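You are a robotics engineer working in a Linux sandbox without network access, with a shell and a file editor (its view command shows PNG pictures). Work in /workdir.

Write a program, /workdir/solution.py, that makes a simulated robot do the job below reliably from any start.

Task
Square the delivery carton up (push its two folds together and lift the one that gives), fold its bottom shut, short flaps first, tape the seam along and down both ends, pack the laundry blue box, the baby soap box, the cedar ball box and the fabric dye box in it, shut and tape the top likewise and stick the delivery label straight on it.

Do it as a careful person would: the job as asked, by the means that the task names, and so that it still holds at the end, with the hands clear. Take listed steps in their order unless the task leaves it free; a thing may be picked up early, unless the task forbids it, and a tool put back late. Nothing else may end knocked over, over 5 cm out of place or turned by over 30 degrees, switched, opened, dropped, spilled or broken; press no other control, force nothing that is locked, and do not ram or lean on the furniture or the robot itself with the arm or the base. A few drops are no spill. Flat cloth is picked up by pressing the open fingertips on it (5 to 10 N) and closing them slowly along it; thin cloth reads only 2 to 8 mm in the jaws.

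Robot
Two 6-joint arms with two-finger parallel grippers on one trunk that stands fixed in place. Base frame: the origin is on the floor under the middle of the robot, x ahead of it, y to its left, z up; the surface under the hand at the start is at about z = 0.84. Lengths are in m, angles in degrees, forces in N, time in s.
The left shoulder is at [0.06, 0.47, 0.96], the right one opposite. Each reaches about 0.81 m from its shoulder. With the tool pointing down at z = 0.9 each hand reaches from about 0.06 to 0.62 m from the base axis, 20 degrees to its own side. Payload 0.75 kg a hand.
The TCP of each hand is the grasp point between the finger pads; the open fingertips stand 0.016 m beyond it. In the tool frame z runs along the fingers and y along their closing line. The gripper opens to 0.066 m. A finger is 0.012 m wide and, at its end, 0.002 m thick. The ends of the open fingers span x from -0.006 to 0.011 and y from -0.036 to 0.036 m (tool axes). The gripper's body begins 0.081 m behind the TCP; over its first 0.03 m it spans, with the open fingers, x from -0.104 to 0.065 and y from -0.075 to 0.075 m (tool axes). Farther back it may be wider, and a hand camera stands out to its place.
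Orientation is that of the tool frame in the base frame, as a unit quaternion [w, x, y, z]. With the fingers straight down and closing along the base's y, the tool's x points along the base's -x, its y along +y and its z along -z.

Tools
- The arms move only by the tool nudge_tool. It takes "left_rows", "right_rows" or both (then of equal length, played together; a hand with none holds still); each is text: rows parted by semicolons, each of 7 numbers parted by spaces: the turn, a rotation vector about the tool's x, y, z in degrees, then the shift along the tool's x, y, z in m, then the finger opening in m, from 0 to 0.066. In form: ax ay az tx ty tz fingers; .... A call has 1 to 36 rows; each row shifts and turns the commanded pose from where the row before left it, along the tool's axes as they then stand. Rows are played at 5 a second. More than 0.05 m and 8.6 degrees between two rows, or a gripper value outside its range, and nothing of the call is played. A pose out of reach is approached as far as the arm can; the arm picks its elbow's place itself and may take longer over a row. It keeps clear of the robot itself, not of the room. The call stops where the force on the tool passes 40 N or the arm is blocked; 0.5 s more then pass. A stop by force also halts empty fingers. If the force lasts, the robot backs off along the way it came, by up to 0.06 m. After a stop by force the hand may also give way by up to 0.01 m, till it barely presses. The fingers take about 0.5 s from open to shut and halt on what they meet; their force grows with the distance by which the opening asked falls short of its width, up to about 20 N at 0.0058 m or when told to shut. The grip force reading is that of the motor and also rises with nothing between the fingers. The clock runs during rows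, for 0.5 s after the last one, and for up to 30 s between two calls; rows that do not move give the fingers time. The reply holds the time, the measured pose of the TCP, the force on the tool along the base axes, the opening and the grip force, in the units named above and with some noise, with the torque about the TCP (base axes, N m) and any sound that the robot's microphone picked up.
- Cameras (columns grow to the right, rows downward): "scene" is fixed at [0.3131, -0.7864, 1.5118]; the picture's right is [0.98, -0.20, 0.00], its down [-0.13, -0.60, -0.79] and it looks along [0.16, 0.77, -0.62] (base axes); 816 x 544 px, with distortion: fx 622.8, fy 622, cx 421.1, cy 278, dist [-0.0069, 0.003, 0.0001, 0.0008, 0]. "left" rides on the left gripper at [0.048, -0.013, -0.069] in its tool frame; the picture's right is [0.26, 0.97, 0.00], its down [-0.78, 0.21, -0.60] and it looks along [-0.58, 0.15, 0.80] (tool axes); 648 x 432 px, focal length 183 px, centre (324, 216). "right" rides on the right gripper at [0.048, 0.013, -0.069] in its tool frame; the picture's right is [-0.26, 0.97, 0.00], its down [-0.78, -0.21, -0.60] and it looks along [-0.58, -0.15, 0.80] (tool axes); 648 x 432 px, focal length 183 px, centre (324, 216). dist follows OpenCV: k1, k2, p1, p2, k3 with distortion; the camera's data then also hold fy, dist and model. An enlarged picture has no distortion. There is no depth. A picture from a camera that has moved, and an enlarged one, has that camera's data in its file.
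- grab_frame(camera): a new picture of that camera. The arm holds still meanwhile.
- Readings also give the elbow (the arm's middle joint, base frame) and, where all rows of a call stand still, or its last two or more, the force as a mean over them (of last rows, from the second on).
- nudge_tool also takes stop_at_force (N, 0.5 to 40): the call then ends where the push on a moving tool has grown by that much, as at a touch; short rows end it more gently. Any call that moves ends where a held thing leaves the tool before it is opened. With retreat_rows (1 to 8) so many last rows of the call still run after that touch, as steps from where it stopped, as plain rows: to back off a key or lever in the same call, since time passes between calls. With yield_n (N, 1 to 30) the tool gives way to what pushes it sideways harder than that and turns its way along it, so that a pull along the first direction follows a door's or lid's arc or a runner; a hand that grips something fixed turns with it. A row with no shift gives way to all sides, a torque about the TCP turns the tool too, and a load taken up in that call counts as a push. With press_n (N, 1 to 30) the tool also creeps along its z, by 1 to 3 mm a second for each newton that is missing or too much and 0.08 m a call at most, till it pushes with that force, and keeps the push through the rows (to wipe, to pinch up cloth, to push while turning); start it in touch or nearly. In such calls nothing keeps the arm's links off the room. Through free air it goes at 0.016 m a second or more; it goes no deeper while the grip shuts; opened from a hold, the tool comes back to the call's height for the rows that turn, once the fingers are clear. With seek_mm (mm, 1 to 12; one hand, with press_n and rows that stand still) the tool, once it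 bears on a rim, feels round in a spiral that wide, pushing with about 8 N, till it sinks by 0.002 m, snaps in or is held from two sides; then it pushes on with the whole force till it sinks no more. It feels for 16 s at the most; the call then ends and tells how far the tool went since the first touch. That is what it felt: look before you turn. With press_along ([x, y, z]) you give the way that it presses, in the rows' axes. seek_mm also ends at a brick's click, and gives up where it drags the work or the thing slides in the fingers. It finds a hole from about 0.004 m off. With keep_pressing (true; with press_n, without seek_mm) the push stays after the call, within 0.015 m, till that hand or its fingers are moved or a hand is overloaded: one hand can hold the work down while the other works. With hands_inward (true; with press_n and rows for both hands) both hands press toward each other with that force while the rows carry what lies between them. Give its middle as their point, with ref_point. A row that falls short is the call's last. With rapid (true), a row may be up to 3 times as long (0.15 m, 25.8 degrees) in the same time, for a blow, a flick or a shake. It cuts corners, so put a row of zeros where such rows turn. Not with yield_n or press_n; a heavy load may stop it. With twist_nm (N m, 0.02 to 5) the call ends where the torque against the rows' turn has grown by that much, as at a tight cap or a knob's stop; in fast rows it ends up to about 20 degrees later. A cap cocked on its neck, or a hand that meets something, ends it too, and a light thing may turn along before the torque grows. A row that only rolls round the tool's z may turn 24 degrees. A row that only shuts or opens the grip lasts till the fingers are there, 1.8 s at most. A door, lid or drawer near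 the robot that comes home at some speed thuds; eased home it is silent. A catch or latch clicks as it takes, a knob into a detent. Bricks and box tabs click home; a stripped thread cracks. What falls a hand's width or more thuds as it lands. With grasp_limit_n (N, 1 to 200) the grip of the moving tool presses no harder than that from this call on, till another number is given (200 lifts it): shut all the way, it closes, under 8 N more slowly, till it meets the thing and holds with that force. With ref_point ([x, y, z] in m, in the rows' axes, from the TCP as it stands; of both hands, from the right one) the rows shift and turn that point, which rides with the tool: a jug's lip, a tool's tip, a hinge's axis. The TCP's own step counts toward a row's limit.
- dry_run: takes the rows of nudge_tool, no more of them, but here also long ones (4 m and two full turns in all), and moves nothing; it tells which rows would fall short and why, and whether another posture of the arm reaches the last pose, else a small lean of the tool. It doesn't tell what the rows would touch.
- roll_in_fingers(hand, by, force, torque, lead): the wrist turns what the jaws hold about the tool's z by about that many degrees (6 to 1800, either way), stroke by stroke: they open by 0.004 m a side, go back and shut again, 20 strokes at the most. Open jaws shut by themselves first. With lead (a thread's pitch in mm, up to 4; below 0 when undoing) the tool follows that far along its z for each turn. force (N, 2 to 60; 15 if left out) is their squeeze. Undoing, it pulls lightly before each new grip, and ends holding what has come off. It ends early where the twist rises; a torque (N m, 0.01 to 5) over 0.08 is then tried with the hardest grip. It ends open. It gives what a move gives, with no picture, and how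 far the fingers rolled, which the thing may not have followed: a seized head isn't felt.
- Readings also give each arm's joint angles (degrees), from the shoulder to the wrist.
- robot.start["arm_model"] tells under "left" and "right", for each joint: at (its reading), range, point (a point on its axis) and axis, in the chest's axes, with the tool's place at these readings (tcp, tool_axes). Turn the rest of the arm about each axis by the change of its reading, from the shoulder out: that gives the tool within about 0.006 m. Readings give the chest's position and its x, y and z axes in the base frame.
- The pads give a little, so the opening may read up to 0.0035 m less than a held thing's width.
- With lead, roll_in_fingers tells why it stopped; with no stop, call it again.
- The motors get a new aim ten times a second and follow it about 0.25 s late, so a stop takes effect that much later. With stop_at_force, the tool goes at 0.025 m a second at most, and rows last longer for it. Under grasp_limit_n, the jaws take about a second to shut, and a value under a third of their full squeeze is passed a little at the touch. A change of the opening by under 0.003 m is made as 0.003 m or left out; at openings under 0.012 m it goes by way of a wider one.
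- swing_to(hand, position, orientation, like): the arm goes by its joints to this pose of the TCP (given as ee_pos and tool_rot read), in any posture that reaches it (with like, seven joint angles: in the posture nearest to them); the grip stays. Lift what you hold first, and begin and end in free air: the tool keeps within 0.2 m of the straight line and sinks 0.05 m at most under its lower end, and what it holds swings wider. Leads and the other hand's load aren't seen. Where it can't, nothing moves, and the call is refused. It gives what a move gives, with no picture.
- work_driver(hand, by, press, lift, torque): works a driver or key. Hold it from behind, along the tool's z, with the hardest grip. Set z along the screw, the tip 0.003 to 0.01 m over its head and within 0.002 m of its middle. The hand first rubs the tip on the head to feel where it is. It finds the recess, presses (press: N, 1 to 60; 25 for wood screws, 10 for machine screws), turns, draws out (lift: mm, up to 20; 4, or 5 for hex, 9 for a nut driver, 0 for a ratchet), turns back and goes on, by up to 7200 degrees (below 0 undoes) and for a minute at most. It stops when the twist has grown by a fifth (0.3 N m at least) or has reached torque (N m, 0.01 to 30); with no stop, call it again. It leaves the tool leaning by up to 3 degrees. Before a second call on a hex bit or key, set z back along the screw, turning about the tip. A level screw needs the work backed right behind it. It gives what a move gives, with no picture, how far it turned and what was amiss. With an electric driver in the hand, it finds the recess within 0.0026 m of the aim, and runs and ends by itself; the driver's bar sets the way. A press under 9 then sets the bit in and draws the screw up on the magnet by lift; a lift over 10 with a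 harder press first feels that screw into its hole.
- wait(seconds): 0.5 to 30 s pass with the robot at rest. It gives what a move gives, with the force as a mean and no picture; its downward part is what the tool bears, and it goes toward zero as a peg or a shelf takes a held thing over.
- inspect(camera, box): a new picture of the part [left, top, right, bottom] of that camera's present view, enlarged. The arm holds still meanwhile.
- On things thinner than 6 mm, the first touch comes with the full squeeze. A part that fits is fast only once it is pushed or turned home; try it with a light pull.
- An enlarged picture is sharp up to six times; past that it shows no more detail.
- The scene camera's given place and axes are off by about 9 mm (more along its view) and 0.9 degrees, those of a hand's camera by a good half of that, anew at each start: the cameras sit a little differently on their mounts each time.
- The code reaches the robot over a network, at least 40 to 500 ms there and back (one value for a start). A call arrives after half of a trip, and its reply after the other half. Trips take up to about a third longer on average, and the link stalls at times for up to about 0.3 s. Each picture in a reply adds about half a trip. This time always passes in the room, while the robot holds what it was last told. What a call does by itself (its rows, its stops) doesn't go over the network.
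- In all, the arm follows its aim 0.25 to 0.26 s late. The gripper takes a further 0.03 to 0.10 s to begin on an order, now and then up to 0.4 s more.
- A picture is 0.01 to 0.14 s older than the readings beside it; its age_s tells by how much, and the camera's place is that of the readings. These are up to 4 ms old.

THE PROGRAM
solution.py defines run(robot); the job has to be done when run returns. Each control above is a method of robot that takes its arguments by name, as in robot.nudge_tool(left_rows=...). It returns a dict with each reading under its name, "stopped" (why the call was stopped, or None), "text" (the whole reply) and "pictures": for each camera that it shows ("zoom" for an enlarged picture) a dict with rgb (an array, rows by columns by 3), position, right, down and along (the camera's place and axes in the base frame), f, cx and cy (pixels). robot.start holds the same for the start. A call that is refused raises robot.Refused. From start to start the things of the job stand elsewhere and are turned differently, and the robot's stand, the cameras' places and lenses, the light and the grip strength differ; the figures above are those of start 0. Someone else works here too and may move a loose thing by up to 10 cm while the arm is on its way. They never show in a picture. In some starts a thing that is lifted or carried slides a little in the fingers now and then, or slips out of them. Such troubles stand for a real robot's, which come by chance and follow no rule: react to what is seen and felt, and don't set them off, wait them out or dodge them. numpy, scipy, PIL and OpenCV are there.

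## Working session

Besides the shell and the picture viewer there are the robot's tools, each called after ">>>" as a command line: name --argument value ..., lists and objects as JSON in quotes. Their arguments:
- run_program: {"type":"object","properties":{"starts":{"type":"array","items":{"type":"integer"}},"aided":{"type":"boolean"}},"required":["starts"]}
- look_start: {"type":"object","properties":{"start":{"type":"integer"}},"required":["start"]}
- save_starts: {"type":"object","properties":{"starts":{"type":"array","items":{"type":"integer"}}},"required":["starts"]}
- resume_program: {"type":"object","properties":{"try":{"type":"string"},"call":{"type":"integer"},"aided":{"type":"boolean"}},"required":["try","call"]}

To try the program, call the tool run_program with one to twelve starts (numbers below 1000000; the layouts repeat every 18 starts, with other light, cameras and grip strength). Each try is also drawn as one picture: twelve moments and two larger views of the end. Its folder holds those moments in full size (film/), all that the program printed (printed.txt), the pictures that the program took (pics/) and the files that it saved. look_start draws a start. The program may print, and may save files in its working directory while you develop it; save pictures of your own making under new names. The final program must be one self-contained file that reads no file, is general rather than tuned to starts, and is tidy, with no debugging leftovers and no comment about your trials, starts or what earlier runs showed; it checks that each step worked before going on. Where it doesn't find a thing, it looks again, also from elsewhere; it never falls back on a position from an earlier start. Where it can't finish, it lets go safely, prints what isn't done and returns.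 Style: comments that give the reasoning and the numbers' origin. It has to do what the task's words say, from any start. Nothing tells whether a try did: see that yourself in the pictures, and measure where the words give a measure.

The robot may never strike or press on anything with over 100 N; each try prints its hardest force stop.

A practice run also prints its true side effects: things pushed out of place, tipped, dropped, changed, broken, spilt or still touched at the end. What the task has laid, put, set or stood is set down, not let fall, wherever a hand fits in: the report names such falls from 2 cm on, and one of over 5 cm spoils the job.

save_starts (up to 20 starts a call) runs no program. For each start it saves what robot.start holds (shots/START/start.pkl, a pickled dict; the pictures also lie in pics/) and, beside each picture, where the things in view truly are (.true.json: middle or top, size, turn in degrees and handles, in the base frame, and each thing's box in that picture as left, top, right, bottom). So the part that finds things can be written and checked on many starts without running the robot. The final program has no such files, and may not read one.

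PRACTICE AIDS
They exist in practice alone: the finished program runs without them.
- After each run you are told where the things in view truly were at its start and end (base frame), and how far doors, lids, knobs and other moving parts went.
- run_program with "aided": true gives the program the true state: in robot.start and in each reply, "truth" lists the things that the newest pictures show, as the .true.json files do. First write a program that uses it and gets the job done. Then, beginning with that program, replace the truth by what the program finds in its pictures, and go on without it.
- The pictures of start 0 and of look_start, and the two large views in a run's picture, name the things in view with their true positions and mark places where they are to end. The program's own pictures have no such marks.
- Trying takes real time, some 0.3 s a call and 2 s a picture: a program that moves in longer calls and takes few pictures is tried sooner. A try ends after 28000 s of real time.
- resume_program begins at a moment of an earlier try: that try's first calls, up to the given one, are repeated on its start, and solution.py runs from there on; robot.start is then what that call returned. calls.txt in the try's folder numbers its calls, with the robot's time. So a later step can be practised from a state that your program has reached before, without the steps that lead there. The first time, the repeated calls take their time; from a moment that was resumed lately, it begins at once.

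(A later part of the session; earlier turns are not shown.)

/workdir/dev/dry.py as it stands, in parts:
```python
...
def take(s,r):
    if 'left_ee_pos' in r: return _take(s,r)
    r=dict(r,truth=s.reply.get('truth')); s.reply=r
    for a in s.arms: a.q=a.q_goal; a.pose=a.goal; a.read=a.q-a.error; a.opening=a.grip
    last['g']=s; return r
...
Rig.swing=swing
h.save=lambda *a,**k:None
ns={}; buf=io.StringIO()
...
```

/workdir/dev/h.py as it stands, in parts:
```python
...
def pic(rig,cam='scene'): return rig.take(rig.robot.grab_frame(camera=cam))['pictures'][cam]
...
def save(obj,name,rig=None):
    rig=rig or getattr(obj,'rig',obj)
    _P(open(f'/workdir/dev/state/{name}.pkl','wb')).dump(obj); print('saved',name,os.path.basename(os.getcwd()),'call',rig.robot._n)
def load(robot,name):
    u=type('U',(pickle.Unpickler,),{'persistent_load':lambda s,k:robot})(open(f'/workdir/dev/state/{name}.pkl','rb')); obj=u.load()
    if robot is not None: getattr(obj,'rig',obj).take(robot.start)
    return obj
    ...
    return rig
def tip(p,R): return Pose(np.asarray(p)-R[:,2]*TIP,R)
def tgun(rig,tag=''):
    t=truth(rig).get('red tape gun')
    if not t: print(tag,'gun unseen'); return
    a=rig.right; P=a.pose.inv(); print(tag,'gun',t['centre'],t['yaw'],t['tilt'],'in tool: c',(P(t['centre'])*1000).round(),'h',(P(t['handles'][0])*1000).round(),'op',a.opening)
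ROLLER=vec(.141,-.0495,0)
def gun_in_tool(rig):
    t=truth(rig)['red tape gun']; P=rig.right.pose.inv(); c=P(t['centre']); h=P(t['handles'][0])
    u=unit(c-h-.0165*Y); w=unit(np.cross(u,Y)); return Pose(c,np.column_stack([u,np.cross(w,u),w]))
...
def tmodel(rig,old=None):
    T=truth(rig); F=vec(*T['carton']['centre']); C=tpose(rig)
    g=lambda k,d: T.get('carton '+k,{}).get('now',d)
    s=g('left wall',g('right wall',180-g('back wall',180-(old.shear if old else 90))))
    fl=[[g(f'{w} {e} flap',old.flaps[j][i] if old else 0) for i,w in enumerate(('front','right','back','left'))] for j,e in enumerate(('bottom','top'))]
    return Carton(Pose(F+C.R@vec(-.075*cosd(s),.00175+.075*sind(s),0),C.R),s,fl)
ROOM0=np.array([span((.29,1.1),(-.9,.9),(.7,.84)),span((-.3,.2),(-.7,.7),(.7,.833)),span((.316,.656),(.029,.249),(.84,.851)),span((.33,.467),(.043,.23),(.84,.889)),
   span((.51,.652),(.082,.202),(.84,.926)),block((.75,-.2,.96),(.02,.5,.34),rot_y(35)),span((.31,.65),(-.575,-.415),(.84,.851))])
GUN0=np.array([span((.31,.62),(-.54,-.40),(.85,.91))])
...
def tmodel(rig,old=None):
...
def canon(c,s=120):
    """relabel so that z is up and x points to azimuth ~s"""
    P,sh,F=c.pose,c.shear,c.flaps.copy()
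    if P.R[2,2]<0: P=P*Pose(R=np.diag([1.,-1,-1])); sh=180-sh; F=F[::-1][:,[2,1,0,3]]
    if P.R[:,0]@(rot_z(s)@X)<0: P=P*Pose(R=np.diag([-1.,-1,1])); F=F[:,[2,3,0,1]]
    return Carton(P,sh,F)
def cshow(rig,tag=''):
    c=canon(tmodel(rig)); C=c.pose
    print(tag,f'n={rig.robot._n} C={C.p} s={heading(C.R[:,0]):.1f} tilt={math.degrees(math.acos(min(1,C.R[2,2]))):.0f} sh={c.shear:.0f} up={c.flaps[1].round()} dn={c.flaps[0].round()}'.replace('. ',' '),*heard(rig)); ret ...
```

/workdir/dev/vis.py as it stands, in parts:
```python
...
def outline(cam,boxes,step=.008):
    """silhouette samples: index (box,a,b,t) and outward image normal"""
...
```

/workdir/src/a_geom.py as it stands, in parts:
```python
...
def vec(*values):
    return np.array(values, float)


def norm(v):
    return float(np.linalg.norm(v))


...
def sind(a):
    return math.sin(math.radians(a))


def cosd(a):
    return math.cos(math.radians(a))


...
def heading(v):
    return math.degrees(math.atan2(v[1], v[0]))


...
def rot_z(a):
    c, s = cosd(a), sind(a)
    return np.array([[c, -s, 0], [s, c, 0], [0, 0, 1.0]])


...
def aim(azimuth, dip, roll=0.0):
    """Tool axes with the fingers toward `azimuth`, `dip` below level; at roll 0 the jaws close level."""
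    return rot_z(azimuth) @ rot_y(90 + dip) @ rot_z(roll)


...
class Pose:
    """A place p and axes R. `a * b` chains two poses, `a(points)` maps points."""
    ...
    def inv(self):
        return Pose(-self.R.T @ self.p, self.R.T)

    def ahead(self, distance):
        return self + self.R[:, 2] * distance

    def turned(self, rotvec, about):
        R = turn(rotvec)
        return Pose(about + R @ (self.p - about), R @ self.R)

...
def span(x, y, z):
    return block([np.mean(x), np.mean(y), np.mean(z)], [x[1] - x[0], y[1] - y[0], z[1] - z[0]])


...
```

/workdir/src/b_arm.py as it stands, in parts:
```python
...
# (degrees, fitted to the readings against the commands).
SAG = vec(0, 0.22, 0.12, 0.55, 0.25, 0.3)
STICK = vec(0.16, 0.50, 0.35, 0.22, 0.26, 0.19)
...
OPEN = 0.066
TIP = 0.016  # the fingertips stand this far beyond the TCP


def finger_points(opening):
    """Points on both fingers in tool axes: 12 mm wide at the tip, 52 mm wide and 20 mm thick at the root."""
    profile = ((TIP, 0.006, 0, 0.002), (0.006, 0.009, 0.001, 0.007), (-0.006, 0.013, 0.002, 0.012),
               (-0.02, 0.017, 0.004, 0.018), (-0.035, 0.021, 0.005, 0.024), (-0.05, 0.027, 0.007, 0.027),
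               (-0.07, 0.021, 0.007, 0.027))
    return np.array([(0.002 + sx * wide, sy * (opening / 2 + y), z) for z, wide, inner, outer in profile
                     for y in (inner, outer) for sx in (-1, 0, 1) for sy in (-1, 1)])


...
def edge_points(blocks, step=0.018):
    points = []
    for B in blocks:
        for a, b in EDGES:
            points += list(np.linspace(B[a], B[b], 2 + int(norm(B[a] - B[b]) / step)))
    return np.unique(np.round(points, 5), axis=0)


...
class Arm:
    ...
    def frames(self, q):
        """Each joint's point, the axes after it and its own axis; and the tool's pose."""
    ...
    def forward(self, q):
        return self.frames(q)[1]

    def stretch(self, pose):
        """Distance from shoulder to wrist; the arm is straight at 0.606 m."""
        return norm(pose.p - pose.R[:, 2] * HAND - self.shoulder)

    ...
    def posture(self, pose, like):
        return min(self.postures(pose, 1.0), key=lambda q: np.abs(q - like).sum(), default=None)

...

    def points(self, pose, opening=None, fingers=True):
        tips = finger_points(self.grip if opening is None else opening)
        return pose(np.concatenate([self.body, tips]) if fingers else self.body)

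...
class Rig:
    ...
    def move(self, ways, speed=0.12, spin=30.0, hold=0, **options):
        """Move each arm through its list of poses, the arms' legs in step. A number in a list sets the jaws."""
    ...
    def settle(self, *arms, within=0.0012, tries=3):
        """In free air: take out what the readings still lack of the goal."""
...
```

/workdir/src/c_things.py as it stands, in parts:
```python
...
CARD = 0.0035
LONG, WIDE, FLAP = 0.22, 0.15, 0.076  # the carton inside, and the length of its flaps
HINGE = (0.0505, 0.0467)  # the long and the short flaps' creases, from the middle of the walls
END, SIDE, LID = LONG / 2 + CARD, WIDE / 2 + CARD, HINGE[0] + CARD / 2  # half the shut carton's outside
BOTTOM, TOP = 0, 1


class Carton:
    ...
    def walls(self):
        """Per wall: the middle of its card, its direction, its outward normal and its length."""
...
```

View /tmp/m.png

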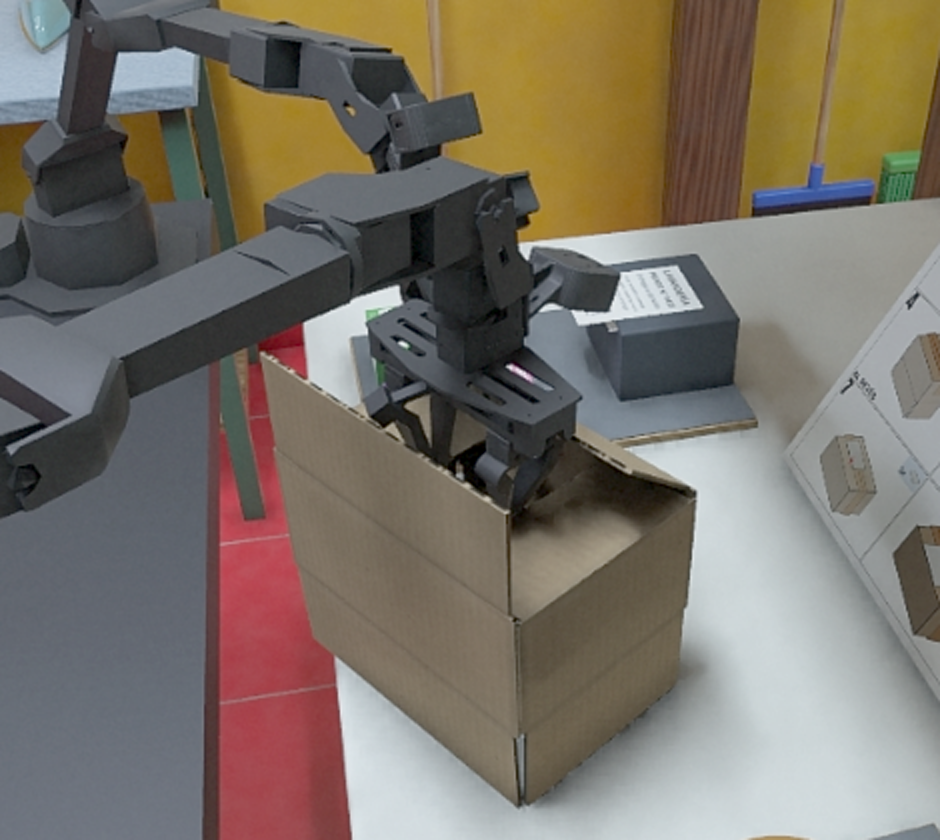

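```bash
cd /workdir
python3 - <<'EOF'
s=open('/workdir/src/b_arm.py').read()
s=s.replace("SAG = vec(0, 0.22,","SAG = vec(0.31, 0.22,")
s=s.replace('''    def points(self, pose''','''    def pressing(self, pose, force):
        """The pose to aim for so that the fingertips, kept at `pose` by what they touch, push with `force`."""
        q = self.posture(pose, self.q_goal)
        if q is None:
            return pose
        at = pose.ahead(TIP).p
        return self.forward(q + SAG * vec(*[axis @ np.cross(at - p, force) for p, _, axis in self.frames(q)[0]]))

    def points(self, pose''')
s=s.replace('''TIP = 0.016  # the fingertips stand this far beyond the TCP
''','''TIP = 0.016  # the fingertips stand this far beyond the TCP
# Beyond this distance from shoulder to wrist, the joints' friction alone reads as 40 N and stops the arm.
REACH = 0.555


def tip(point, R):
    """The tool's pose that puts the fingertips at a point."""
    return Pose(point - R[:, 2] * TIP, R)
''')
s=s.replace('''    return np.array([(0.002 + sx * wide, sy * (opening / 2 + y), z) for z, wide, inner, outer in profile
                     for y in (inner, outer) for sx in (-1, 0, 1) for sy in (-1, 1)])
''','''    rings = np.array([[(0.002 + sx * wide, sy * (opening / 2 + y), z) for y in (inner, outer) for sx in (-1, 0, 1)
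                       for sy in (-1, 1)] for z, wide, inner, outer in profile])
    return np.concatenate([np.linspace(a, b, steps + 1)[1:] for a, b in zip(rings, rings[1:])] + [rings[:1]]).reshape(-1, 3)
''').replace("def finger_points(opening):","def finger_points(opening, steps=1):")
open('/workdir/src/b_arm.py','w').write(s)
s=open('/workdir/src/c_things.py').read()
s=s.replace("BOTTOM, TOP = 0, 1\n","BOTTOM, TOP = 0, 1\nFAR, RIGHT, NEAR, LEFT = range(4)  # the walls, as the carton stands before the robot\n")
s+='''
    def flap(self, wall, angle):
        """The axes of an upper flap at that angle: along its crease, out to its edge, out of its outer face."""
        middle, along, out, _ = list(self.walls())[wall]
        c, s = cosd(angle), sind(angle)
        return self.pose * Pose(middle + Z * HINGE[wall % 2], np.column_stack([along, Z * c - out * s, out * c + Z * s]))

    def touch(self, wall, angle, along, radius, R, opening, face=1):
        """The tool's pose with the fingers just touching an upper flap, on its outer (1) or inner (-1) face."""
        flap = self.flap(wall, angle)
        pose = tip(flap((along, radius, 0)), R)
        points = (flap.inv() * pose)(finger_points(opening, 5))
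        over = (np.abs(points[:, 0]) < (LONG, WIDE)[wall % 2] / 2 - CARD) & (np.abs(points[:, 1] - FLAP / 2) < FLAP / 2)
        return pose + flap.R[:, 2] * face * (CARD / 2 - (points[over, 2] * face).min())

    @property
    def seam(self):
        return heading(self.pose.R[:, 0])


# The tape gun's axes: x from the handle to the nose, y toward the roll, from the middle of its outline.
ROLLER, ROLLER_RADIUS = vec(0.141, -0.0495, 0), 0.0125
ROLL, ROLL_RADIUS = vec(0.035, 0.0085, 0), 0.054
HANDLE = vec(-0.072, -0.0165, 0)  # where it is held
GUN_BLOCKS = np.array([span((-0.153, -0.02), (-0.028, -0.005), (-0.015, 0.015)),
                       span((-0.019, 0.089), (-0.046, 0.063), (-0.03, 0.03)),
                       span((0.089, 0.154), (-0.062, -0.01), (-0.03, 0.03))])
'''
open('/workdir/src/c_things.py','w').write(s)
s=open('/workdir/dev/h.py').read()
s=s.replace("def tip(p,R): return Pose(np.asarray(p)-R[:,2]*TIP,R)\n","").replace("ROLLER=vec(.141,-.0495,0)\n","")
open('/workdir/dev/h.py','w').write(s)
EOF
cat > src/m_close.py <<'EOF'
from d_ways import *
# ---------------------------------------------------------------- shutting an end


def easiest(arm, ways):
    """The first of these lists of poses that is within comfortable reach, or else the least stretched."""
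    return min(ways, key=lambda way: max(REACH, *[arm.stretch(pose) for pose in way]))


def sweep(start, end):
    return np.linspace(start, end, 2 + int(abs(end - start) / 6))


def crease_force(bend):
    """A long crease takes about 7.5 N at 58 mm, once it is bent by 20 degrees; a short one two thirds of that."""
    return 7.5 * min(max(bend / 20, 0), 1)


class Closing:
    """Folds the flaps of the end that faces up."""

    def fold_short_flaps(self):
        # Both flaps are pushed at once, so the forces cancel; two fingertips on each keep the open tube square.
        carton, rig = self.carton, self.rig

        def at(arm, angle):
            wall = LEFT if arm is self.left else RIGHT
            R = (aim(carton.seam - 180, np.interp(angle, (0, 90), (28, 37))) if arm is self.left
                 else aim(carton.seam, np.interp(angle, (0, 90), (12, 42))))
            pose = carton.touch(wall, angle, 0, np.interp(angle, (30, 100), (0.058, 0.05)), R, OPEN)
            return pose, -carton.flap(wall, angle).R[:, 2] * crease_force(angle) * 0.66

        for arm in (self.right, self.left):
            self.travel(arm, at(arm, -25)[0] + 0.02 * Z, OPEN)
        rig.move({arm: [arm.pressing(*at(arm, angle)) for angle in sweep(-25, 104)] for arm in rig.arms}, speed=0.08)
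        self.note('short')
        self.dwell()
        rig.move({arm: [at(arm, angle)[0] for angle in sweep(100, 35)] for arm in rig.arms}, speed=0.1)
        rig.move({arm: arm.goal.ahead(-0.03) + 0.03 * Z for arm in rig.arms})
        carton.flaps[TOP, [LEFT, RIGHT]] = 62

    def dwell(self):
        """Card that is held bent for ten seconds keeps six tenths of the bend."""
        self.rig.take(self.robot.wait(seconds=10))

    def fold_long_flaps(self):
        carton, rig, left, right = self.carton, self.rig, self.left, self.right
        across = carton.pose.R[:, 1]

        # The short flaps spring up and would jam the long ones. The right fingers go down between their edges
        # and open against them: that holds both down, and holds the carton against the left hand's push.
        def wedge(z):
            return tip(carton.pose((0, -0.004, z)), aim(carton.seam - 90, 80))

        def edge(angle):
            return LONG / 2 + CARD / 2 - FLAP * sind(angle), HINGE[1] + FLAP * cosd(angle)

        rest = carton.flaps[TOP, [LEFT, RIGHT]].mean()
        self.travel(right, tip(carton.pose((-0.02, 0.01, 0.15)), aim(carton.seam - 90, 62)), 0.05)
        rig.move({right: wedge(edge(rest)[1] + 0.012)})
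        rig.settle(right)
        # 27 mm above its tip a finger's back stands 14 mm out from its face; 4 mm more opening gives 14 N.
        rig.move({right: [wedge(edge(rest)[1] - 0.027)] + [
            (wedge(edge(angle)[1] - 0.027), min(OPEN, 2 * (edge(angle)[0] - 0.014) + 0.005))
            for angle in np.linspace(rest, 93, 5)]}, speed=0.05, hold=1)
        self.note('wedge')

        def far(angle, turn_in):
            pose = carton.touch(FAR, angle, -0.05, 0.058, aim(carton.seam - 180 - turn_in, 35), 0)
            force = -carton.flap(FAR, min(angle + 15, 90)).R[:, 2] * crease_force(angle - begin)
            return pose, force

        begin = carton.flaps[TOP, FAR]
        turn_in = next((t for t in (18, 12, 6) if left.stretch(far(begin - 20, t)[0]) < REACH), 0)
        self.travel(left, far(begin - 20, turn_in)[0] + 0.02 * Z, 0)
        rig.move({left: far(begin - 20, turn_in)[0]})
        rig.settle(left)
        rig.move({left: [left.pressing(*far(angle, turn_in)) for angle in sweep(begin - 20, 50)]}, speed=0.06, hold=1)
        self.note('far 50')
        rig.move({left: left.pressing(far(50, turn_in)[0], -8 * Z)}, speed=0.03)
        self.note('far 50 down')
        rig.move({right: [0.03, right.goal.ahead(-0.05) + 0.004 * across,
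                          tip(carton.pose((-0.02, 0.025, 0.15)), aim(carton.seam - 90, 62))]}, speed=0.08)
        self.note('out')
        rig.move({left: [left.pressing(far(angle, turn_in)[0], -Z * np.interp(angle, (50, 90), (8, 12)))
                         for angle in sweep(50, 90)]}, speed=0.06)
        self.note('far 90')
        carton.flaps[TOP, [FAR, LEFT, RIGHT]] = 90

        def near(angle):
            R = aim(carton.seam - 90, np.interp(angle, (0, 90), (40, 55)))
            pose = carton.touch(NEAR, angle, 0.025, np.interp(angle, (30, 90), (0.058, 0.05)), R, OPEN)
            return pose, -carton.flap(NEAR, min(angle + 15, 90)).R[:, 2] * crease_force(angle - begin)

        begin = carton.flaps[TOP, NEAR]
        self.travel(right, near(begin - 22)[0] + 0.02 * Z, OPEN)
        angles, anchor = sweep(begin - 22, 90), far(90, turn_in)[0]
        # The left hand leans against the sideways part of the right hand's push.
        rig.move({right: [right.pressing(*near(angle)) for angle in angles],
                  left: [left.pressing(anchor, -12 * Z - 0.6 * across * (across @ near(angle)[1])) for angle in angles]},
                 speed=0.06)
        self.note('near 90')
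        self.dwell()
        rig.move({right: [near(angle)[0] for angle in sweep(85, 30)],
                  left: [far(angle, turn_in)[0] for angle in sweep(85, 30)]}, speed=0.1)
        rig.move({arm: arm.goal.ahead(-0.03) + 0.03 * Z for arm in rig.arms})
        carton.flaps[TOP, [FAR, NEAR]] = 54
EOF
cat > dev/aid.py <<'EOF'
"""truth-fed stand-in for the perception while the motions are developed"""
from h import *
MIX=[v for k,v in list(globals().items()) if k in('Closing','Taping','Squaring','Packing','Labelling','Turning')]
class Aid(*MIX):
    def __init__(s,robot,rig):
        s.robot,s.rig=robot,rig; s.left,s.right=rig.arms; s.room=ROOM0; s.extra={'gun':GUN0}; s.carton=None; s.held={}
    @property
    def real(s): return bool(s.robot.start)
    def blocks(s): return np.concatenate([s.room,*s.extra.values(),s.carton.blocks()])
    def travel(s,arm,pose,grip=None,like=None):
        if grip is not None and grip!=arm.grip: s.rig.move({arm:float(grip)})
        travel(s.rig,arm,pose,s.blocks(),like,s.held.get(arm.name,()))
    def see_carton(s):
        if s.real or s.carton is None: pic(s.rig); s.carton=canon(tmodel(s.rig))
    def note(s,tag):
        if not s.real: return print(tag,[(round(a.stretch(a.goal),3),a.q_goal.round()) for a in s.rig.arms])
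        cshow(s.rig,tag); print('      ',*['%s %s F%.0f op%.0f'%(a.name[0],((a.pose.p-a.goal.p)*1000).round(),norm(a.force),a.opening*1000) for a in s.rig.arms])
def resume(robot,name):
    o=load(robot,name)
    if isinstance(o,Rig): o=Aid(robot,o); o.carton=canon(tmodel(o.rig))
    return o
EOF
cat > solution.py <<'EOF'
import sys; sys.path.insert(0,'/workdir/dev')
from aid import *
def run(robot):
    j=resume(robot,'stood120')
    j.fold_short_flaps(); j.see_carton(); j.note('shorts')
    j.fold_long_flaps(); j.see_carton(); j.note('longs'); save(j,'creased')
EOF
sed -i 's/^h.save=lambda \*a,\*\*k:None/h.save=lambda *a,**k:None\nh.pic=lambda *a,**k:h._scene/' dev/dry.py; python3 dev/dry.py -v
```

```text
short [(0.525, array([-65.,  30.,  71.,   9.,  27., -11.])), (0.484, array([  12.,   19.,   85.,   45.,   93., -112.]))]
shorts [(0.508, array([-66.,  15.,  77.,  10.,  29., -12.])), (0.529, array([   3.,   24.,   70.,   62.,  113., -105.]))]
wedge [(0.508, array([-66.,  15.,  77.,  10.,  29., -12.])), (0.464, array([43.,  9., 91., -2., 70., 14.]))]
far 50 [(0.547, array([-61.,  31.,  62.,   1.,  34.,  -1.])), (0.464, array([43.,  9., 91., -2., 70., 14.]))]
far 50 down [(0.547, array([-61.,  31.,  62.,   1.,  34.,  -1.])), (0.464, array([43.,  9., 91., -2., 70., 14.]))]
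out [(0.547, array([-61.,  31.,  62.,   1.,  34.,  -1.])), (0.462, array([ 43., -10.,  92.,  -7.,  71.,  14.]))]
far 90 [(0.533, array([-63.,  32.,  68.,   5.,  28.,  -6.])), (0.462, array([ 43., -10.,  92.,  -7.,  71.,  14.]))]
near 90 [(0.533, array([-63.,  32.,  68.,   5.,  28.,  -6.])), (0.38, array([ 53., -10., 113., -18.,  46.,  33.]))]
longs [(0.555, array([-58.,  24.,  58.,  -3.,  42.,   3.])), (0.389, array([ 60., -24., 111., -26.,  55.,  39.]))]
dry ok
```

>>> resume_program --try "056_start0" --call 56 --aided true

```text
start 0: the program ran to its end; ended at 173 s after 35 calls; force stops 0; side effects: none; picture: runs/059_start0/film.png
truly, at the start (base frame, m): laundry blue box middle [0.439, 0.193, 0.869], turned -89.0 degrees; delivery carton inside top [0.4, -0.115, 0.918], turned -90.0 degrees; baby soap box middle [0.442, 0.083, 0.868], turned -89.0 degrees; cedar ball box middle [0.354, 0.191, 0.87], turned -89.0 degrees; fabric dye box middle [0.357, 0.081, 0.867], turned -89.0 degrees; delivery label middle [0.566, 0.141, 0.926], turned -89.0 degrees; delivery carton left bottom flap middle [0.36, -0.08, 0.848], turned to 0.0 degrees (shut 90.0, open 0.0); goods board middle [0.486, 0.139, 0.845], turned -89.0 degrees; delivery carton front bottom flap middle [0.356, -0.115, 0.842], turned to 0.0 degrees (shut 90.0, open 0.0); delivery carton left wall middle [0.445, -0.08, 0.848], turned to 2.0 degrees (shut 90.0, open 0.0); delivery carton back bottom flap middle [0.356, -0.265, 0.851], turned to 0.0 degrees (shut 90.0, open 0.0); label feeder middle [0.592, 0.142, 0.888], turned -89.0 degrees; delivery carton right bottom flap middle [0.36, -0.3, 0.844], turned to -0.0 degrees (shut 90.0, open 0.0); delivery carton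 back wall middle [0.445, -0.265, 0.851], turned to 178.0 degrees (shut 90.0, open 0.0); delivery carton left top flap middle [0.53, -0.08, 0.848], turned to 0.0 degrees (shut 90.0, open 0.0); delivery carton front top flap middle [0.534, -0.115, 0.842], turned to 0.0 degrees (shut 90.0, open 0.0)
truly, at the end (base frame, m): delivery carton middle [0.415, -0.162, 0.966], turned 128.0 degrees; laundry blue box middle [0.439, 0.193, 0.869], turned -89.0 degrees; delivery carton inside top [0.355, -0.209, 1.011], turned 128.0 degrees; baby soap box middle [0.442, 0.084, 0.868], turned -88.0 degrees; cedar ball box middle [0.354, 0.191, 0.87], turned -89.0 degrees; fabric dye box middle [0.357, 0.081, 0.867], turned -89.0 degrees; delivery label middle [0.566, 0.141, 0.926], turned -89.0 degrees; delivery carton back bottom flap middle [0.295, -0.257, 1.055], turned to -0.0 degrees (shut 90.0, open 0.0); delivery carton right bottom flap middle [0.309, -0.151, 1.021], turned to 78.8 degrees (shut 90.0, open 0.0); delivery carton front bottom flap middle [0.408, -0.168, 1.054], turned to 14.3 degrees (shut 90.0, open 0.0); delivery carton left bottom flap middle [0.401, -0.268, 1.021], turned to 78.8 degrees (shut 90.0, open 0.0); delivery carton back wall middle [0.295, -0.257, 0.966], turned to 90.1 degrees (shut 90.0, open 0.0); delivery carton right wall middle [0.285, -0.122, 0.966], turned to 89.9 degrees (shut 90.0, open 0.0); delivery carton left wall middle [0.425, -0.297, 0.966], turned to 89.9 degrees (shut 90.0, open 0.0); delivery carton back top flap middle [0.295, -0.258, 0.878], turned to -0.5 degrees (shut 90.0, open 0.0); delivery carton right top flap middle [0.286, -0.122, 0.882], turned to -0.0 degrees (shut 90.0, open 0.0)
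truly, parts that move: delivery carton left bottom flap turns from 90 (shut) to 0 (open) degrees: 0 at the start, 0 to 113.1 on the way, 78.8 at the end; delivery carton front bottom flap turns from 90 (shut) to 0 (open) degrees: 0 at the start, 0 to 44.8 on the way, 14.3 at the end; delivery carton left wall turns from 90 (shut) to 0 (open) degrees: 2 at the start, 2 to 91.5 on the way, 89.9 at the end; delivery carton back bottom flap turns from 90 (shut) to 0 (open) degrees: 0 at the start, -1.1 to 14.4 on the way, -0 at the end; delivery carton right bottom flap turns from 90 (shut) to 0 (open) degrees: -0 at the start, -0 to 114.8 on the way, 78.8 at the end; delivery carton back wall turns from 90 (shut) to 0 (open) degrees: 178 at the start, 88.5 to 178 on the way, 90.1 at the end; delivery carton left top flap turns from 90 (shut) to 0 (open) degrees: 0 at the start, 0 to 1.2 on the way, 1.2 at the end; delivery carton front top flap turns from 90 (shut) to 0 (open) degrees: 0 at the start, -1.6 to 7.1 on the way, 1.3 at the end
short n=8 C=[ 0.38  -0.182  0.966] s=121.0 tilt=0 sh=92 up=[  0 109   1 110.] dn=[ 0  1 -1 -0.]
       l [2. 0. 9.] F9 op66 r [0. 3. 4.] F9 op66
shorts n=12 C=[ 0.379 -0.181  0.966] s=121.1 tilt=0 sh=92 up=[ 0 67  1 68.] dn=[ 0  1 -1 -0.]
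       l [ 0.  0. -0.] F8 op66 r [ 1. -0. -2.] F19 op66
wedge n=17 C=[ 0.378 -0.179  0.966] s=120.9 tilt=0 sh=92 up=[ 0 87 -1 88.] dn=[ 0  1 -1 -0.]
       l [-1.  1.  3.] F8 op66 r [-1.  2.  4.] F11 op38
far 50 n=25 C=[ 0.377 -0.18   0.966] s=121.5 tilt=0 sh=92 up=[43 90 -1 91.] dn=[-0  1 -0 -0.]
       l [17. 10. 12.] F14 op0 r [-2.  1.  1.] F6 op38
far 50 down n=26 C=[ 0.377 -0.18   0.966] s=121.5 tilt=0 sh=92 up=[45 90 -1 91.] dn=[-0  1 -0 -0.]
       l [10.  6. 14.] F11 op0 r [-2.  1.  1.] F7 op38
out n=27 C=[ 0.356 -0.193  0.966] s=128.4 tilt=0 sh=92 up=[20 86 -1 78.] dn=[-1  1 -0 -0.]
       l [5. 3. 1.] F4 op0 r [ 0.  0. -1.] F15 op31
far 90 n=28 C=[ 0.335 -0.21   0.966] s=135.7 tilt=0 sh=92 up=[19 86 -1 77.] dn=[-2  1 -0 -0.]
       l [ 0.  1. -0.] F4 op0 r [ 0. -0. -1.] F12 op31
near 90 n=32 C=[ 0.342 -0.211  0.966] s=136.7 tilt=0 sh=90 up=[13 78 14 78.] dn=[ 5  1 -0 -0.]
       l [ 7.  5. -3.] F9 op0 r [-3.  2. 31.] F31 op66
longs n=36 C=[ 0.355 -0.21   0.966] s=128.5 tilt=0 sh=90 up=[14 79 -0 79.] dn=[ 5  1 -0 -0.]
       l [3. 1. 2.] F7 op0 r [ 0.  1. -2.] F8 op66
saved creased 059_start0 call 36
```

```bash
cd /workdir
python3 - <<'EOF'
s=open('/workdir/src/m_close.py').read()
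a=s.index("    def fold_long_flaps")
s=s[:a]+'''    def crease_short_flap(self, wall):
        """Bend a short flap far into the empty carton, so that it stays shut by itself.

        The right fingers go down astride the wall and close: the forces stay within the hand."""
        carton, rig, right = self.carton, self.rig, self.right
        side = 1 if wall == LEFT else -1
        down = tip(carton.pose((side * (END - 0.006), -0.012, HINGE[1] - 0.023)), aim(carton.seam - 90, 80))
        self.travel(right, tip(down.ahead(TIP).p + 0.08 * Z, aim(carton.seam - 90, 72)), OPEN)
        rig.settle(right)
        rig.move({right: [down, 0.017]}, speed=0.06, hold=1)
        self.note('astride')
        self.dwell()
        rig.move({right: [OPEN, tip(down.ahead(TIP).p + 0.08 * Z, aim(carton.seam - 90, 72))]}, speed=0.08)
        carton.flaps[TOP, wall] = 89

    def long_flap(self, arm, angle, along, begin=None):
        """Where a hand is when it has pushed its long flap to that angle; with `begin`, leaning into the push."""
        carton = self.carton
        if arm is self.left:
            # The fingers are turned toward the flap by more than they taper, so that their tip is what touches.
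            wall, R = FAR, aim(carton.seam - 204, np.interp(angle, (20, 90), (18, 31)))
            pose = carton.touch(FAR, angle, -along, 0.06, R, 0)
        else:
            wall, R = NEAR, aim(carton.seam - 90, np.interp(angle, (0, 90), (40, 55)))
            pose = carton.touch(NEAR, angle, along, np.interp(angle, (30, 90), (0.06, 0.05)), R, OPEN)
        if begin is None:
            return pose
        return arm.pressing(pose, -carton.flap(wall, angle).R[:, 2] * crease_force(angle - begin))

    def long_flap_place(self, begin):
        """How far left of the middle the long flaps are pushed: as little as the left arm's reach allows."""
        return next((along for along in (0.03, 0.045, 0.06) if self.left.stretch(
            self.long_flap(self.left, min(begin - 15, 0), along)) < REACH), 0.072)

    def fold_long_flaps(self):
        carton, rig, left, right = self.carton, self.rig, self.left, self.right
        along = self.long_flap_place(0)
        for arm, grip in ((right, OPEN), (left, 0)):
            self.travel(arm, self.long_flap(arm, -18, along) + 0.02 * Z, grip)
        rig.move({arm: self.long_flap(arm, -18, along) for arm in rig.arms})
        rig.settle(*rig.arms)
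        for a, b in ((-18, 15), (15, 45), (45, 92)):
            rig.move({arm: [self.long_flap(arm, angle, along, 0) for angle in sweep(a, b)] for arm in rig.arms}, speed=0.06)
            self.note(f'long {b}')
        self.dwell()
        rig.move({arm: [self.long_flap(arm, angle, along) for angle in sweep(85, 30)] for arm in rig.arms}, speed=0.1)
        rig.move({arm: arm.goal.ahead(-0.04) + 0.02 * Z for arm in rig.arms})
        carton.flaps[TOP] = 54, 90, 54, 90
'''
open('/workdir/src/m_close.py','w').write(s)
EOF
cat > src/n_tape.py <<'EOF'
from d_ways import *
# ---------------------------------------------------------------- taping


def gun_at(roller, seam, lean):
    """The gun with its roller at a point, for taping toward the heading `seam`; at lean 0 its handle is upright."""
    ahead = rot_z(seam) @ X
    x, y = -cosd(lean) * Z - sind(lean) * ahead, sind(lean) * Z - cosd(lean) * ahead
    R = np.column_stack([x, y, np.cross(x, y)])
    return Pose(roller - R @ ROLLER, R)


class Taping:
    """Takes the tape gun, tapes the seam that faces up, and lays the gun down."""

    def hold_lid(self, along, dip=33):
        """The left fingers come down astride the seam and hold both long flaps shut."""
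        carton, rig, left = self.carton, self.rig, self.left

        def at(angle):
            point = carton.flap(NEAR, angle)((along, 0.056, CARD / 2))
            _, half, z = carton.pose.inv()(point)
            pose = tip(carton.pose((along, 0, z + 0.004)), aim(carton.seam - 180, dip))
            return left.pressing(pose, -Z * np.interp(angle, (52, 90), (0, 17))), min(OPEN, max(2 * half - 0.004, 0.03))

        self.travel(left, at(45)[0] + 0.025 * Z, OPEN)
        rig.settle(left)
        rig.move({left: [at(angle) for angle in sweep(50, 90)]}, speed=0.06, hold=1)

    def roller(self, x, z, facing, lean, force):
        """The right tool's pose with the roller pressing on the carton at (x, z) of its seam's plane.

        `facing` is the surface's direction: -90 the right wall, 0 the lid, 90 the left wall. The gun twists about
        the grip by 8 degrees per N m, wrist and pads together, and the arm gives by 1 mm for 0.8 N."""
        carton = self.carton
        normal = carton.pose.R @ vec(sind(facing), 0, cosd(facing))
        gun = gun_at(carton.pose((x, 0, z)) + normal * ROLLER_RADIUS, carton.seam, lean)
        grip, axis = gun(HANDLE), gun.R[:, 2]
        torque = np.cross(gun(ROLLER) - grip, normal * force) + np.cross(gun((0.02, 0, 0)) - grip, -1.7 * Z)
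        return (gun * self.gun_in_hand.inv()).turned(-8 * axis * (axis @ torque), grip) - normal * force / 800
EOF
cat > solution.py <<'EOF'
import sys; sys.path.insert(0,'/workdir/dev')
from aid import *
def run(robot):
    j=resume(robot,'stood120'); g=j.rig; L,R=g.arms
    j.fold_short_flaps(); j.see_carton(); j.note('shorts')
    for w in (RIGHT,LEFT): j.crease_short_flap(w); j.see_carton(); j.note('creased')
    j.fold_long_flaps(); j.see_carton(); j.note('longs'); save(j,'creased')
    G=Pose((.463,-.471,.88),rot_z(4)); del j.extra['gun']
    p=G((-.052,-.0165,-.004)); RR=aim(4,90)
    j.travel(R,Pose(p+.08*Z,RR),OPEN,like=vec(0,0,90,0,90,0)); g.settle(R)
    g.move({R:Pose(p,RR)},speed=.06); g.settle(R)
    g.move({R:0.0},hold=2)
    p=p+vec(-.14,0,0)
    g.move({R:Pose(p,RR)},speed=.06); tgun(g,'slid')
    g.move({R:0.05},hold=1)
    p=p+rot_z(4)@vec(-.02,0,0)
    g.move({R:[Pose(p,RR),Pose(p-.038*Z,RR)]},speed=.05); g.settle(R)
    g.move({R:0.0},hold=3); tgun(g,'shut')
    R.load=(.35,vec(-.09,0,-.04))
    g.move({R:Pose(p+.12*Z,RR)},speed=.06)
    j.gun_in_hand=gun_in_tool(load(None,'gun1')); j.held['right']=j.gun_in_hand(edge_points(GUN_BLOCKS,.03))
    j.hold_lid(.045); j.note('held')
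    j.travel(R,j.roller(-END-.04,LID-.05,-90,-45,0),like=vec(0,0,90,0,0,120)); pic(g); tgun(g,'hang'); j.note('ready'); print(R.q)
    save(j,'ready')
EOF
python3 dev/dry.py -v
```

```text
short [(0.525, array([-65.,  30.,  71.,   9.,  27., -11.])), (0.484, array([  12.,   19.,   85.,   45.,   93., -112.]))]
shorts [(0.508, array([-66.,  15.,  77.,  10.,  29., -12.])), (0.529, array([   3.,   24.,   70.,   62.,  113., -105.]))]
astride [(0.508, array([-66.,  15.,  77.,  10.,  29., -12.])), (0.466, array([27.,  8., 91.,  0., 71., -2.]))]
creased [(0.508, array([-66.,  15.,  77.,  10.,  29., -12.])), (0.485, array([27.,  2., 85.,  1., 75., -3.]))]
astride [(0.508, array([-66.,  15.,  77.,  10.,  29., -12.])), (0.506, array([56., 17., 78., -5., 76., 27.]))]
creased [(0.508, array([-66.,  15.,  77.,  10.,  29., -12.])), (0.524, array([58., 12., 71., -9., 81., 29.]))]
DRY FAIL Trouble('the right hand has no free way to [ 0.261 -0.196  1.102]') [('solution.py', 7), ('m_close.py', 84), ('aid.py', 12), ('d_ways.py', 75)]
[array([-66.,  15.,  77.,  10.,  29., -12.]), array([58., 12., 71., -9., 81., 29.])]
```

```bash
cd /workdir; python3 - <<'EOF'
s=open('/workdir/src/m_close.py').read()
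s=s.replace('''        carton.flaps[TOP, [LEFT, RIGHT]] = 62
''','''        carton.flaps[TOP, [LEFT, RIGHT]] = 66
        self.park(self.left)
''').replace('''        carton.flaps[TOP] = 54, 90, 54, 90
''','''        carton.flaps[TOP] = 54, 90, 54, 90
        self.park(self.left)
''')
open('/workdir/src/m_close.py','w').write(s)
s=open('/workdir/dev/aid.py').read()
s=s.replace("    def see_carton","    def park(s,arm): s.travel(arm,Pose((.27,.16,1.13),aim(-65,45)) if arm is s.left else Pose((.3,-.45,1.12),aim(30,70)))\n    def see_carton")
open('/workdir/dev/aid.py','w').write(s)
EOF
python3 dev/dry.py -v | tail -12
```

```text
astride [(0.391, array([-50., -23., 111., -14.,  49.,  19.])), (0.466, array([27.,  8., 91.,  0., 71., -2.]))]
creased [(0.391, array([-50., -23., 111., -14.,  49.,  19.])), (0.485, array([27.,  2., 85.,  1., 75., -3.]))]
astride [(0.391, array([-50., -23., 111., -14.,  49.,  19.])), (0.506, array([56., 17., 78., -5., 76., 27.]))]
creased [(0.391, array([-50., -23., 111., -14.,  49.,  19.])), (0.524, array([58., 12., 71., -9., 81., 29.]))]
long 15 [(0.537, array([-49.,  32.,  66., -70.,  37.,  79.])), (0.357, array([ 64., -21., 119., -36.,  46.,  51.]))]
long 45 [(0.539, array([-53.,  32.,  66., -60.,  36.,  69.])), (0.378, array([ 59., -14., 114., -28.,  46.,  43.]))]
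long 92 [(0.543, array([-55.,  35.,  64., -45.,  36.,  56.])), (0.386, array([ 57.,  -8., 112., -21.,  47.,  37.]))]
longs [(0.391, array([-50., -23., 111., -14.,  49.,  19.])), (0.391, array([ 65., -23., 111., -29.,  57.,  44.]))]
slid gun unseen
shut gun unseen
DRY FAIL NameError("name 'sweep' is not defined") [('solution.py', 22), ('n_tape.py', 28)]
[array([-65.,  30.,  57.,   7.,  36.,  -8.]), array([ -7., -31., 131.,   0.,  80., -11.])]
```

```bash
cd /workdir; sed -i '1s/.*/from m_close import */' src/n_tape.py; python3 dev/dry.py -v | tail -5
```

```text
held [(0.53, array([-65.,  33.,  69.,  10.,  25., -12.])), (0.305, array([ -7., -31., 131.,   0.,  80., -11.]))]
hang gun unseen
ready [(0.53, array([-65.,  33.,  69.,  10.,  25., -12.])), (0.42, array([-16.,  10., 104.,  97.,  54., 114.]))]
[-16.026   9.847 103.571  96.753  54.242 114.002]
dry ok
```

>>> resume_program --try "056_start0" --call 56 --aided true

```text
start 0: the program crashed; ended at 129 s after 15 calls; force stops 0; side effects: pc carton left is still touched; pc carton left bottom is still touched; picture: runs/060_start0/film.png
truly, at the start (base frame, m): laundry blue box middle [0.439, 0.193, 0.869], turned -89.0 degrees; delivery carton inside top [0.4, -0.115, 0.918], turned -90.0 degrees; baby soap box middle [0.442, 0.083, 0.868], turned -89.0 degrees; cedar ball box middle [0.354, 0.191, 0.87], turned -89.0 degrees; fabric dye box middle [0.357, 0.081, 0.867], turned -89.0 degrees; delivery label middle [0.566, 0.141, 0.926], turned -89.0 degrees; delivery carton left bottom flap middle [0.36, -0.08, 0.848], turned to 0.0 degrees (shut 90.0, open 0.0); goods board middle [0.486, 0.139, 0.845], turned -89.0 degrees; delivery carton front bottom flap middle [0.356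, -0.115, 0.842], turned to 0.0 degrees (shut 90.0, open 0.0); delivery carton left wall middle [0.445, -0.08, 0.848], turned to 2.0 degrees (shut 90.0, open 0.0); delivery carton back bottom flap middle [0.356, -0.265, 0.851], turned to 0.0 degrees (shut 90.0, open 0.0); label feeder middle [0.592, 0.142, 0.888], turned -89.0 degrees; delivery carton right bottom flap middle [0.36, -0.3, 0.844], turned to -0.0 degrees (shut 90.0, open 0.0); delivery carton back wall middle [0.445, -0.265, 0.851], turned to 178.0 degrees (shut 90.0, open 0.0); delivery carton left top flap middle [0.53, -0.08, 0.848], turned to 0.0 degrees (shut 90.0, open 0.0); delivery carton front top flap middle [0.534, -0.115, 0.842], turned to 0.0 degrees (shut 90.0, open 0.0)
truly, at the end (base frame, m): delivery carton middle [0.449, -0.147, 0.966], turned 121.0 degrees; laundry blue box middle [0.439, 0.193, 0.869], turned -89.0 degrees; delivery carton inside top [0.383, -0.186, 1.011], turned 121.0 degrees; baby soap box middle [0.442, 0.084, 0.868], turned -88.0 degrees; cedar ball box middle [0.354, 0.191, 0.87], turned -89.0 degrees; fabric dye box middle [0.357, 0.081, 0.867], turned -89.0 degrees; delivery label middle [0.566, 0.141, 0.926], turned -89.0 degrees; delivery carton left bottom flap middle [0.43, -0.263, 0.98], turned to 149.1 degrees (shut 90.0, open 0.0); delivery carton left wall middle [0.439, -0.281, 0.966], turned to 88.6 degrees (shut 90.0, open 0.0); delivery carton left top flap middle [0.439, -0.28, 0.882], turned to 1.2 degrees (shut 90.0, open 0.0); delivery carton front bottom flap middle [0.449, -0.147, 1.055], turned to 0.4 degrees (shut 90.0, open 0.0); delivery carton back wall middle [0.315, -0.222, 0.966], turned to 91.4 degrees (shut 90.0, open 0.0);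 delivery carton back bottom flap middle [0.316, -0.222, 1.055], turned to 1.1 degrees (shut 90.0, open 0.0); delivery carton front top flap middle [0.449, -0.147, 0.878], turned to 0.5 degrees (shut 90.0, open 0.0); delivery carton right bottom flap middle [0.342, -0.119, 1.027], turned to 68.4 degrees (shut 90.0, open 0.0); delivery carton back top flap middle [0.315, -0.222, 0.878], turned to -0.3 degrees (shut 90.0, open 0.0)
truly, parts that move: delivery carton left bottom flap turns from 90 (shut) to 0 (open) degrees: 0 at the start, 0 to 149.1 on the way, 149.1 at the end; delivery carton front bottom flap turns from 90 (shut) to 0 (open) degrees: 0 at the start, 0 to 0.4 on the way, 0.4 at the end; delivery carton left wall turns from 90 (shut) to 0 (open) degrees: 2 at the start, 2 to 88.6 on the way, 88.6 at the end; delivery carton back bottom flap turns from 90 (shut) to 0 (open) degrees: 0 at the start, 0 to 1.1 on the way, 1.1 at the end; delivery carton right bottom flap turns from 90 (shut) to 0 (open) degrees: -0 at the start, -0 to 115.6 on the way, 68.4 at the end; delivery carton back wall turns from 90 (shut) to 0 (open) degrees: 178 at the start, 91.4 to 178 on the way, 91.4 at the end; delivery carton left top flap turns from 90 (shut) to 0 (open) degrees: 0 at the start, 0 to 1.2 on the way, 1.2 at the end; delivery carton front top flap turns from 90 (shut) to 0 (open) degrees: 0 at the start, 0 to 0.5 on the way, 0.5 at the end
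short n=8 C=[ 0.38  -0.181  0.966] s=120.9 tilt=0 sh=91 up=[  0 109   1 110.] dn=[ 0  1 -1 -0.]
       l [ 1. -1.  9.] F9 op66 r [1. 2. 4.] F10 op66
shorts n=13 C=[ 0.38  -0.181  0.966] s=120.9 tilt=0 sh=91 up=[ 0 67  1 69.] dn=[ 0  1 -1 -0.]
       l [ 1. -1. -1.] F10 op66 r [ 1. -0. -1.] F17 op66
Traceback (most recent call last):
  File "solution.py", line 6, in run
    for w in (RIGHT,LEFT): j.crease_short_flap(w); j.see_carton(); j.note('creased')
                           ~~~~~~~~~~~~~~~~~~~^^^
  File "/workdir/src/m_close.py", line 56, in crease_short_flap
    rig.move({right: [down, 0.017]}, speed=0.06, hold=1)
    ~~~~~~~~^^^^^^^^^^^^^^^^^^^^^^^^^^^^^^^^^^^^^^^^^^^^
  File "/workdir/src/b_arm.py", line 259, in move
    raise Trouble(f'a move was stopped: {reply["stopped"]}')
a_geom.Trouble: a move was stopped: stopped in row 11 (right hand): the held thing left the tool; the commanded pose is now the measured one
```

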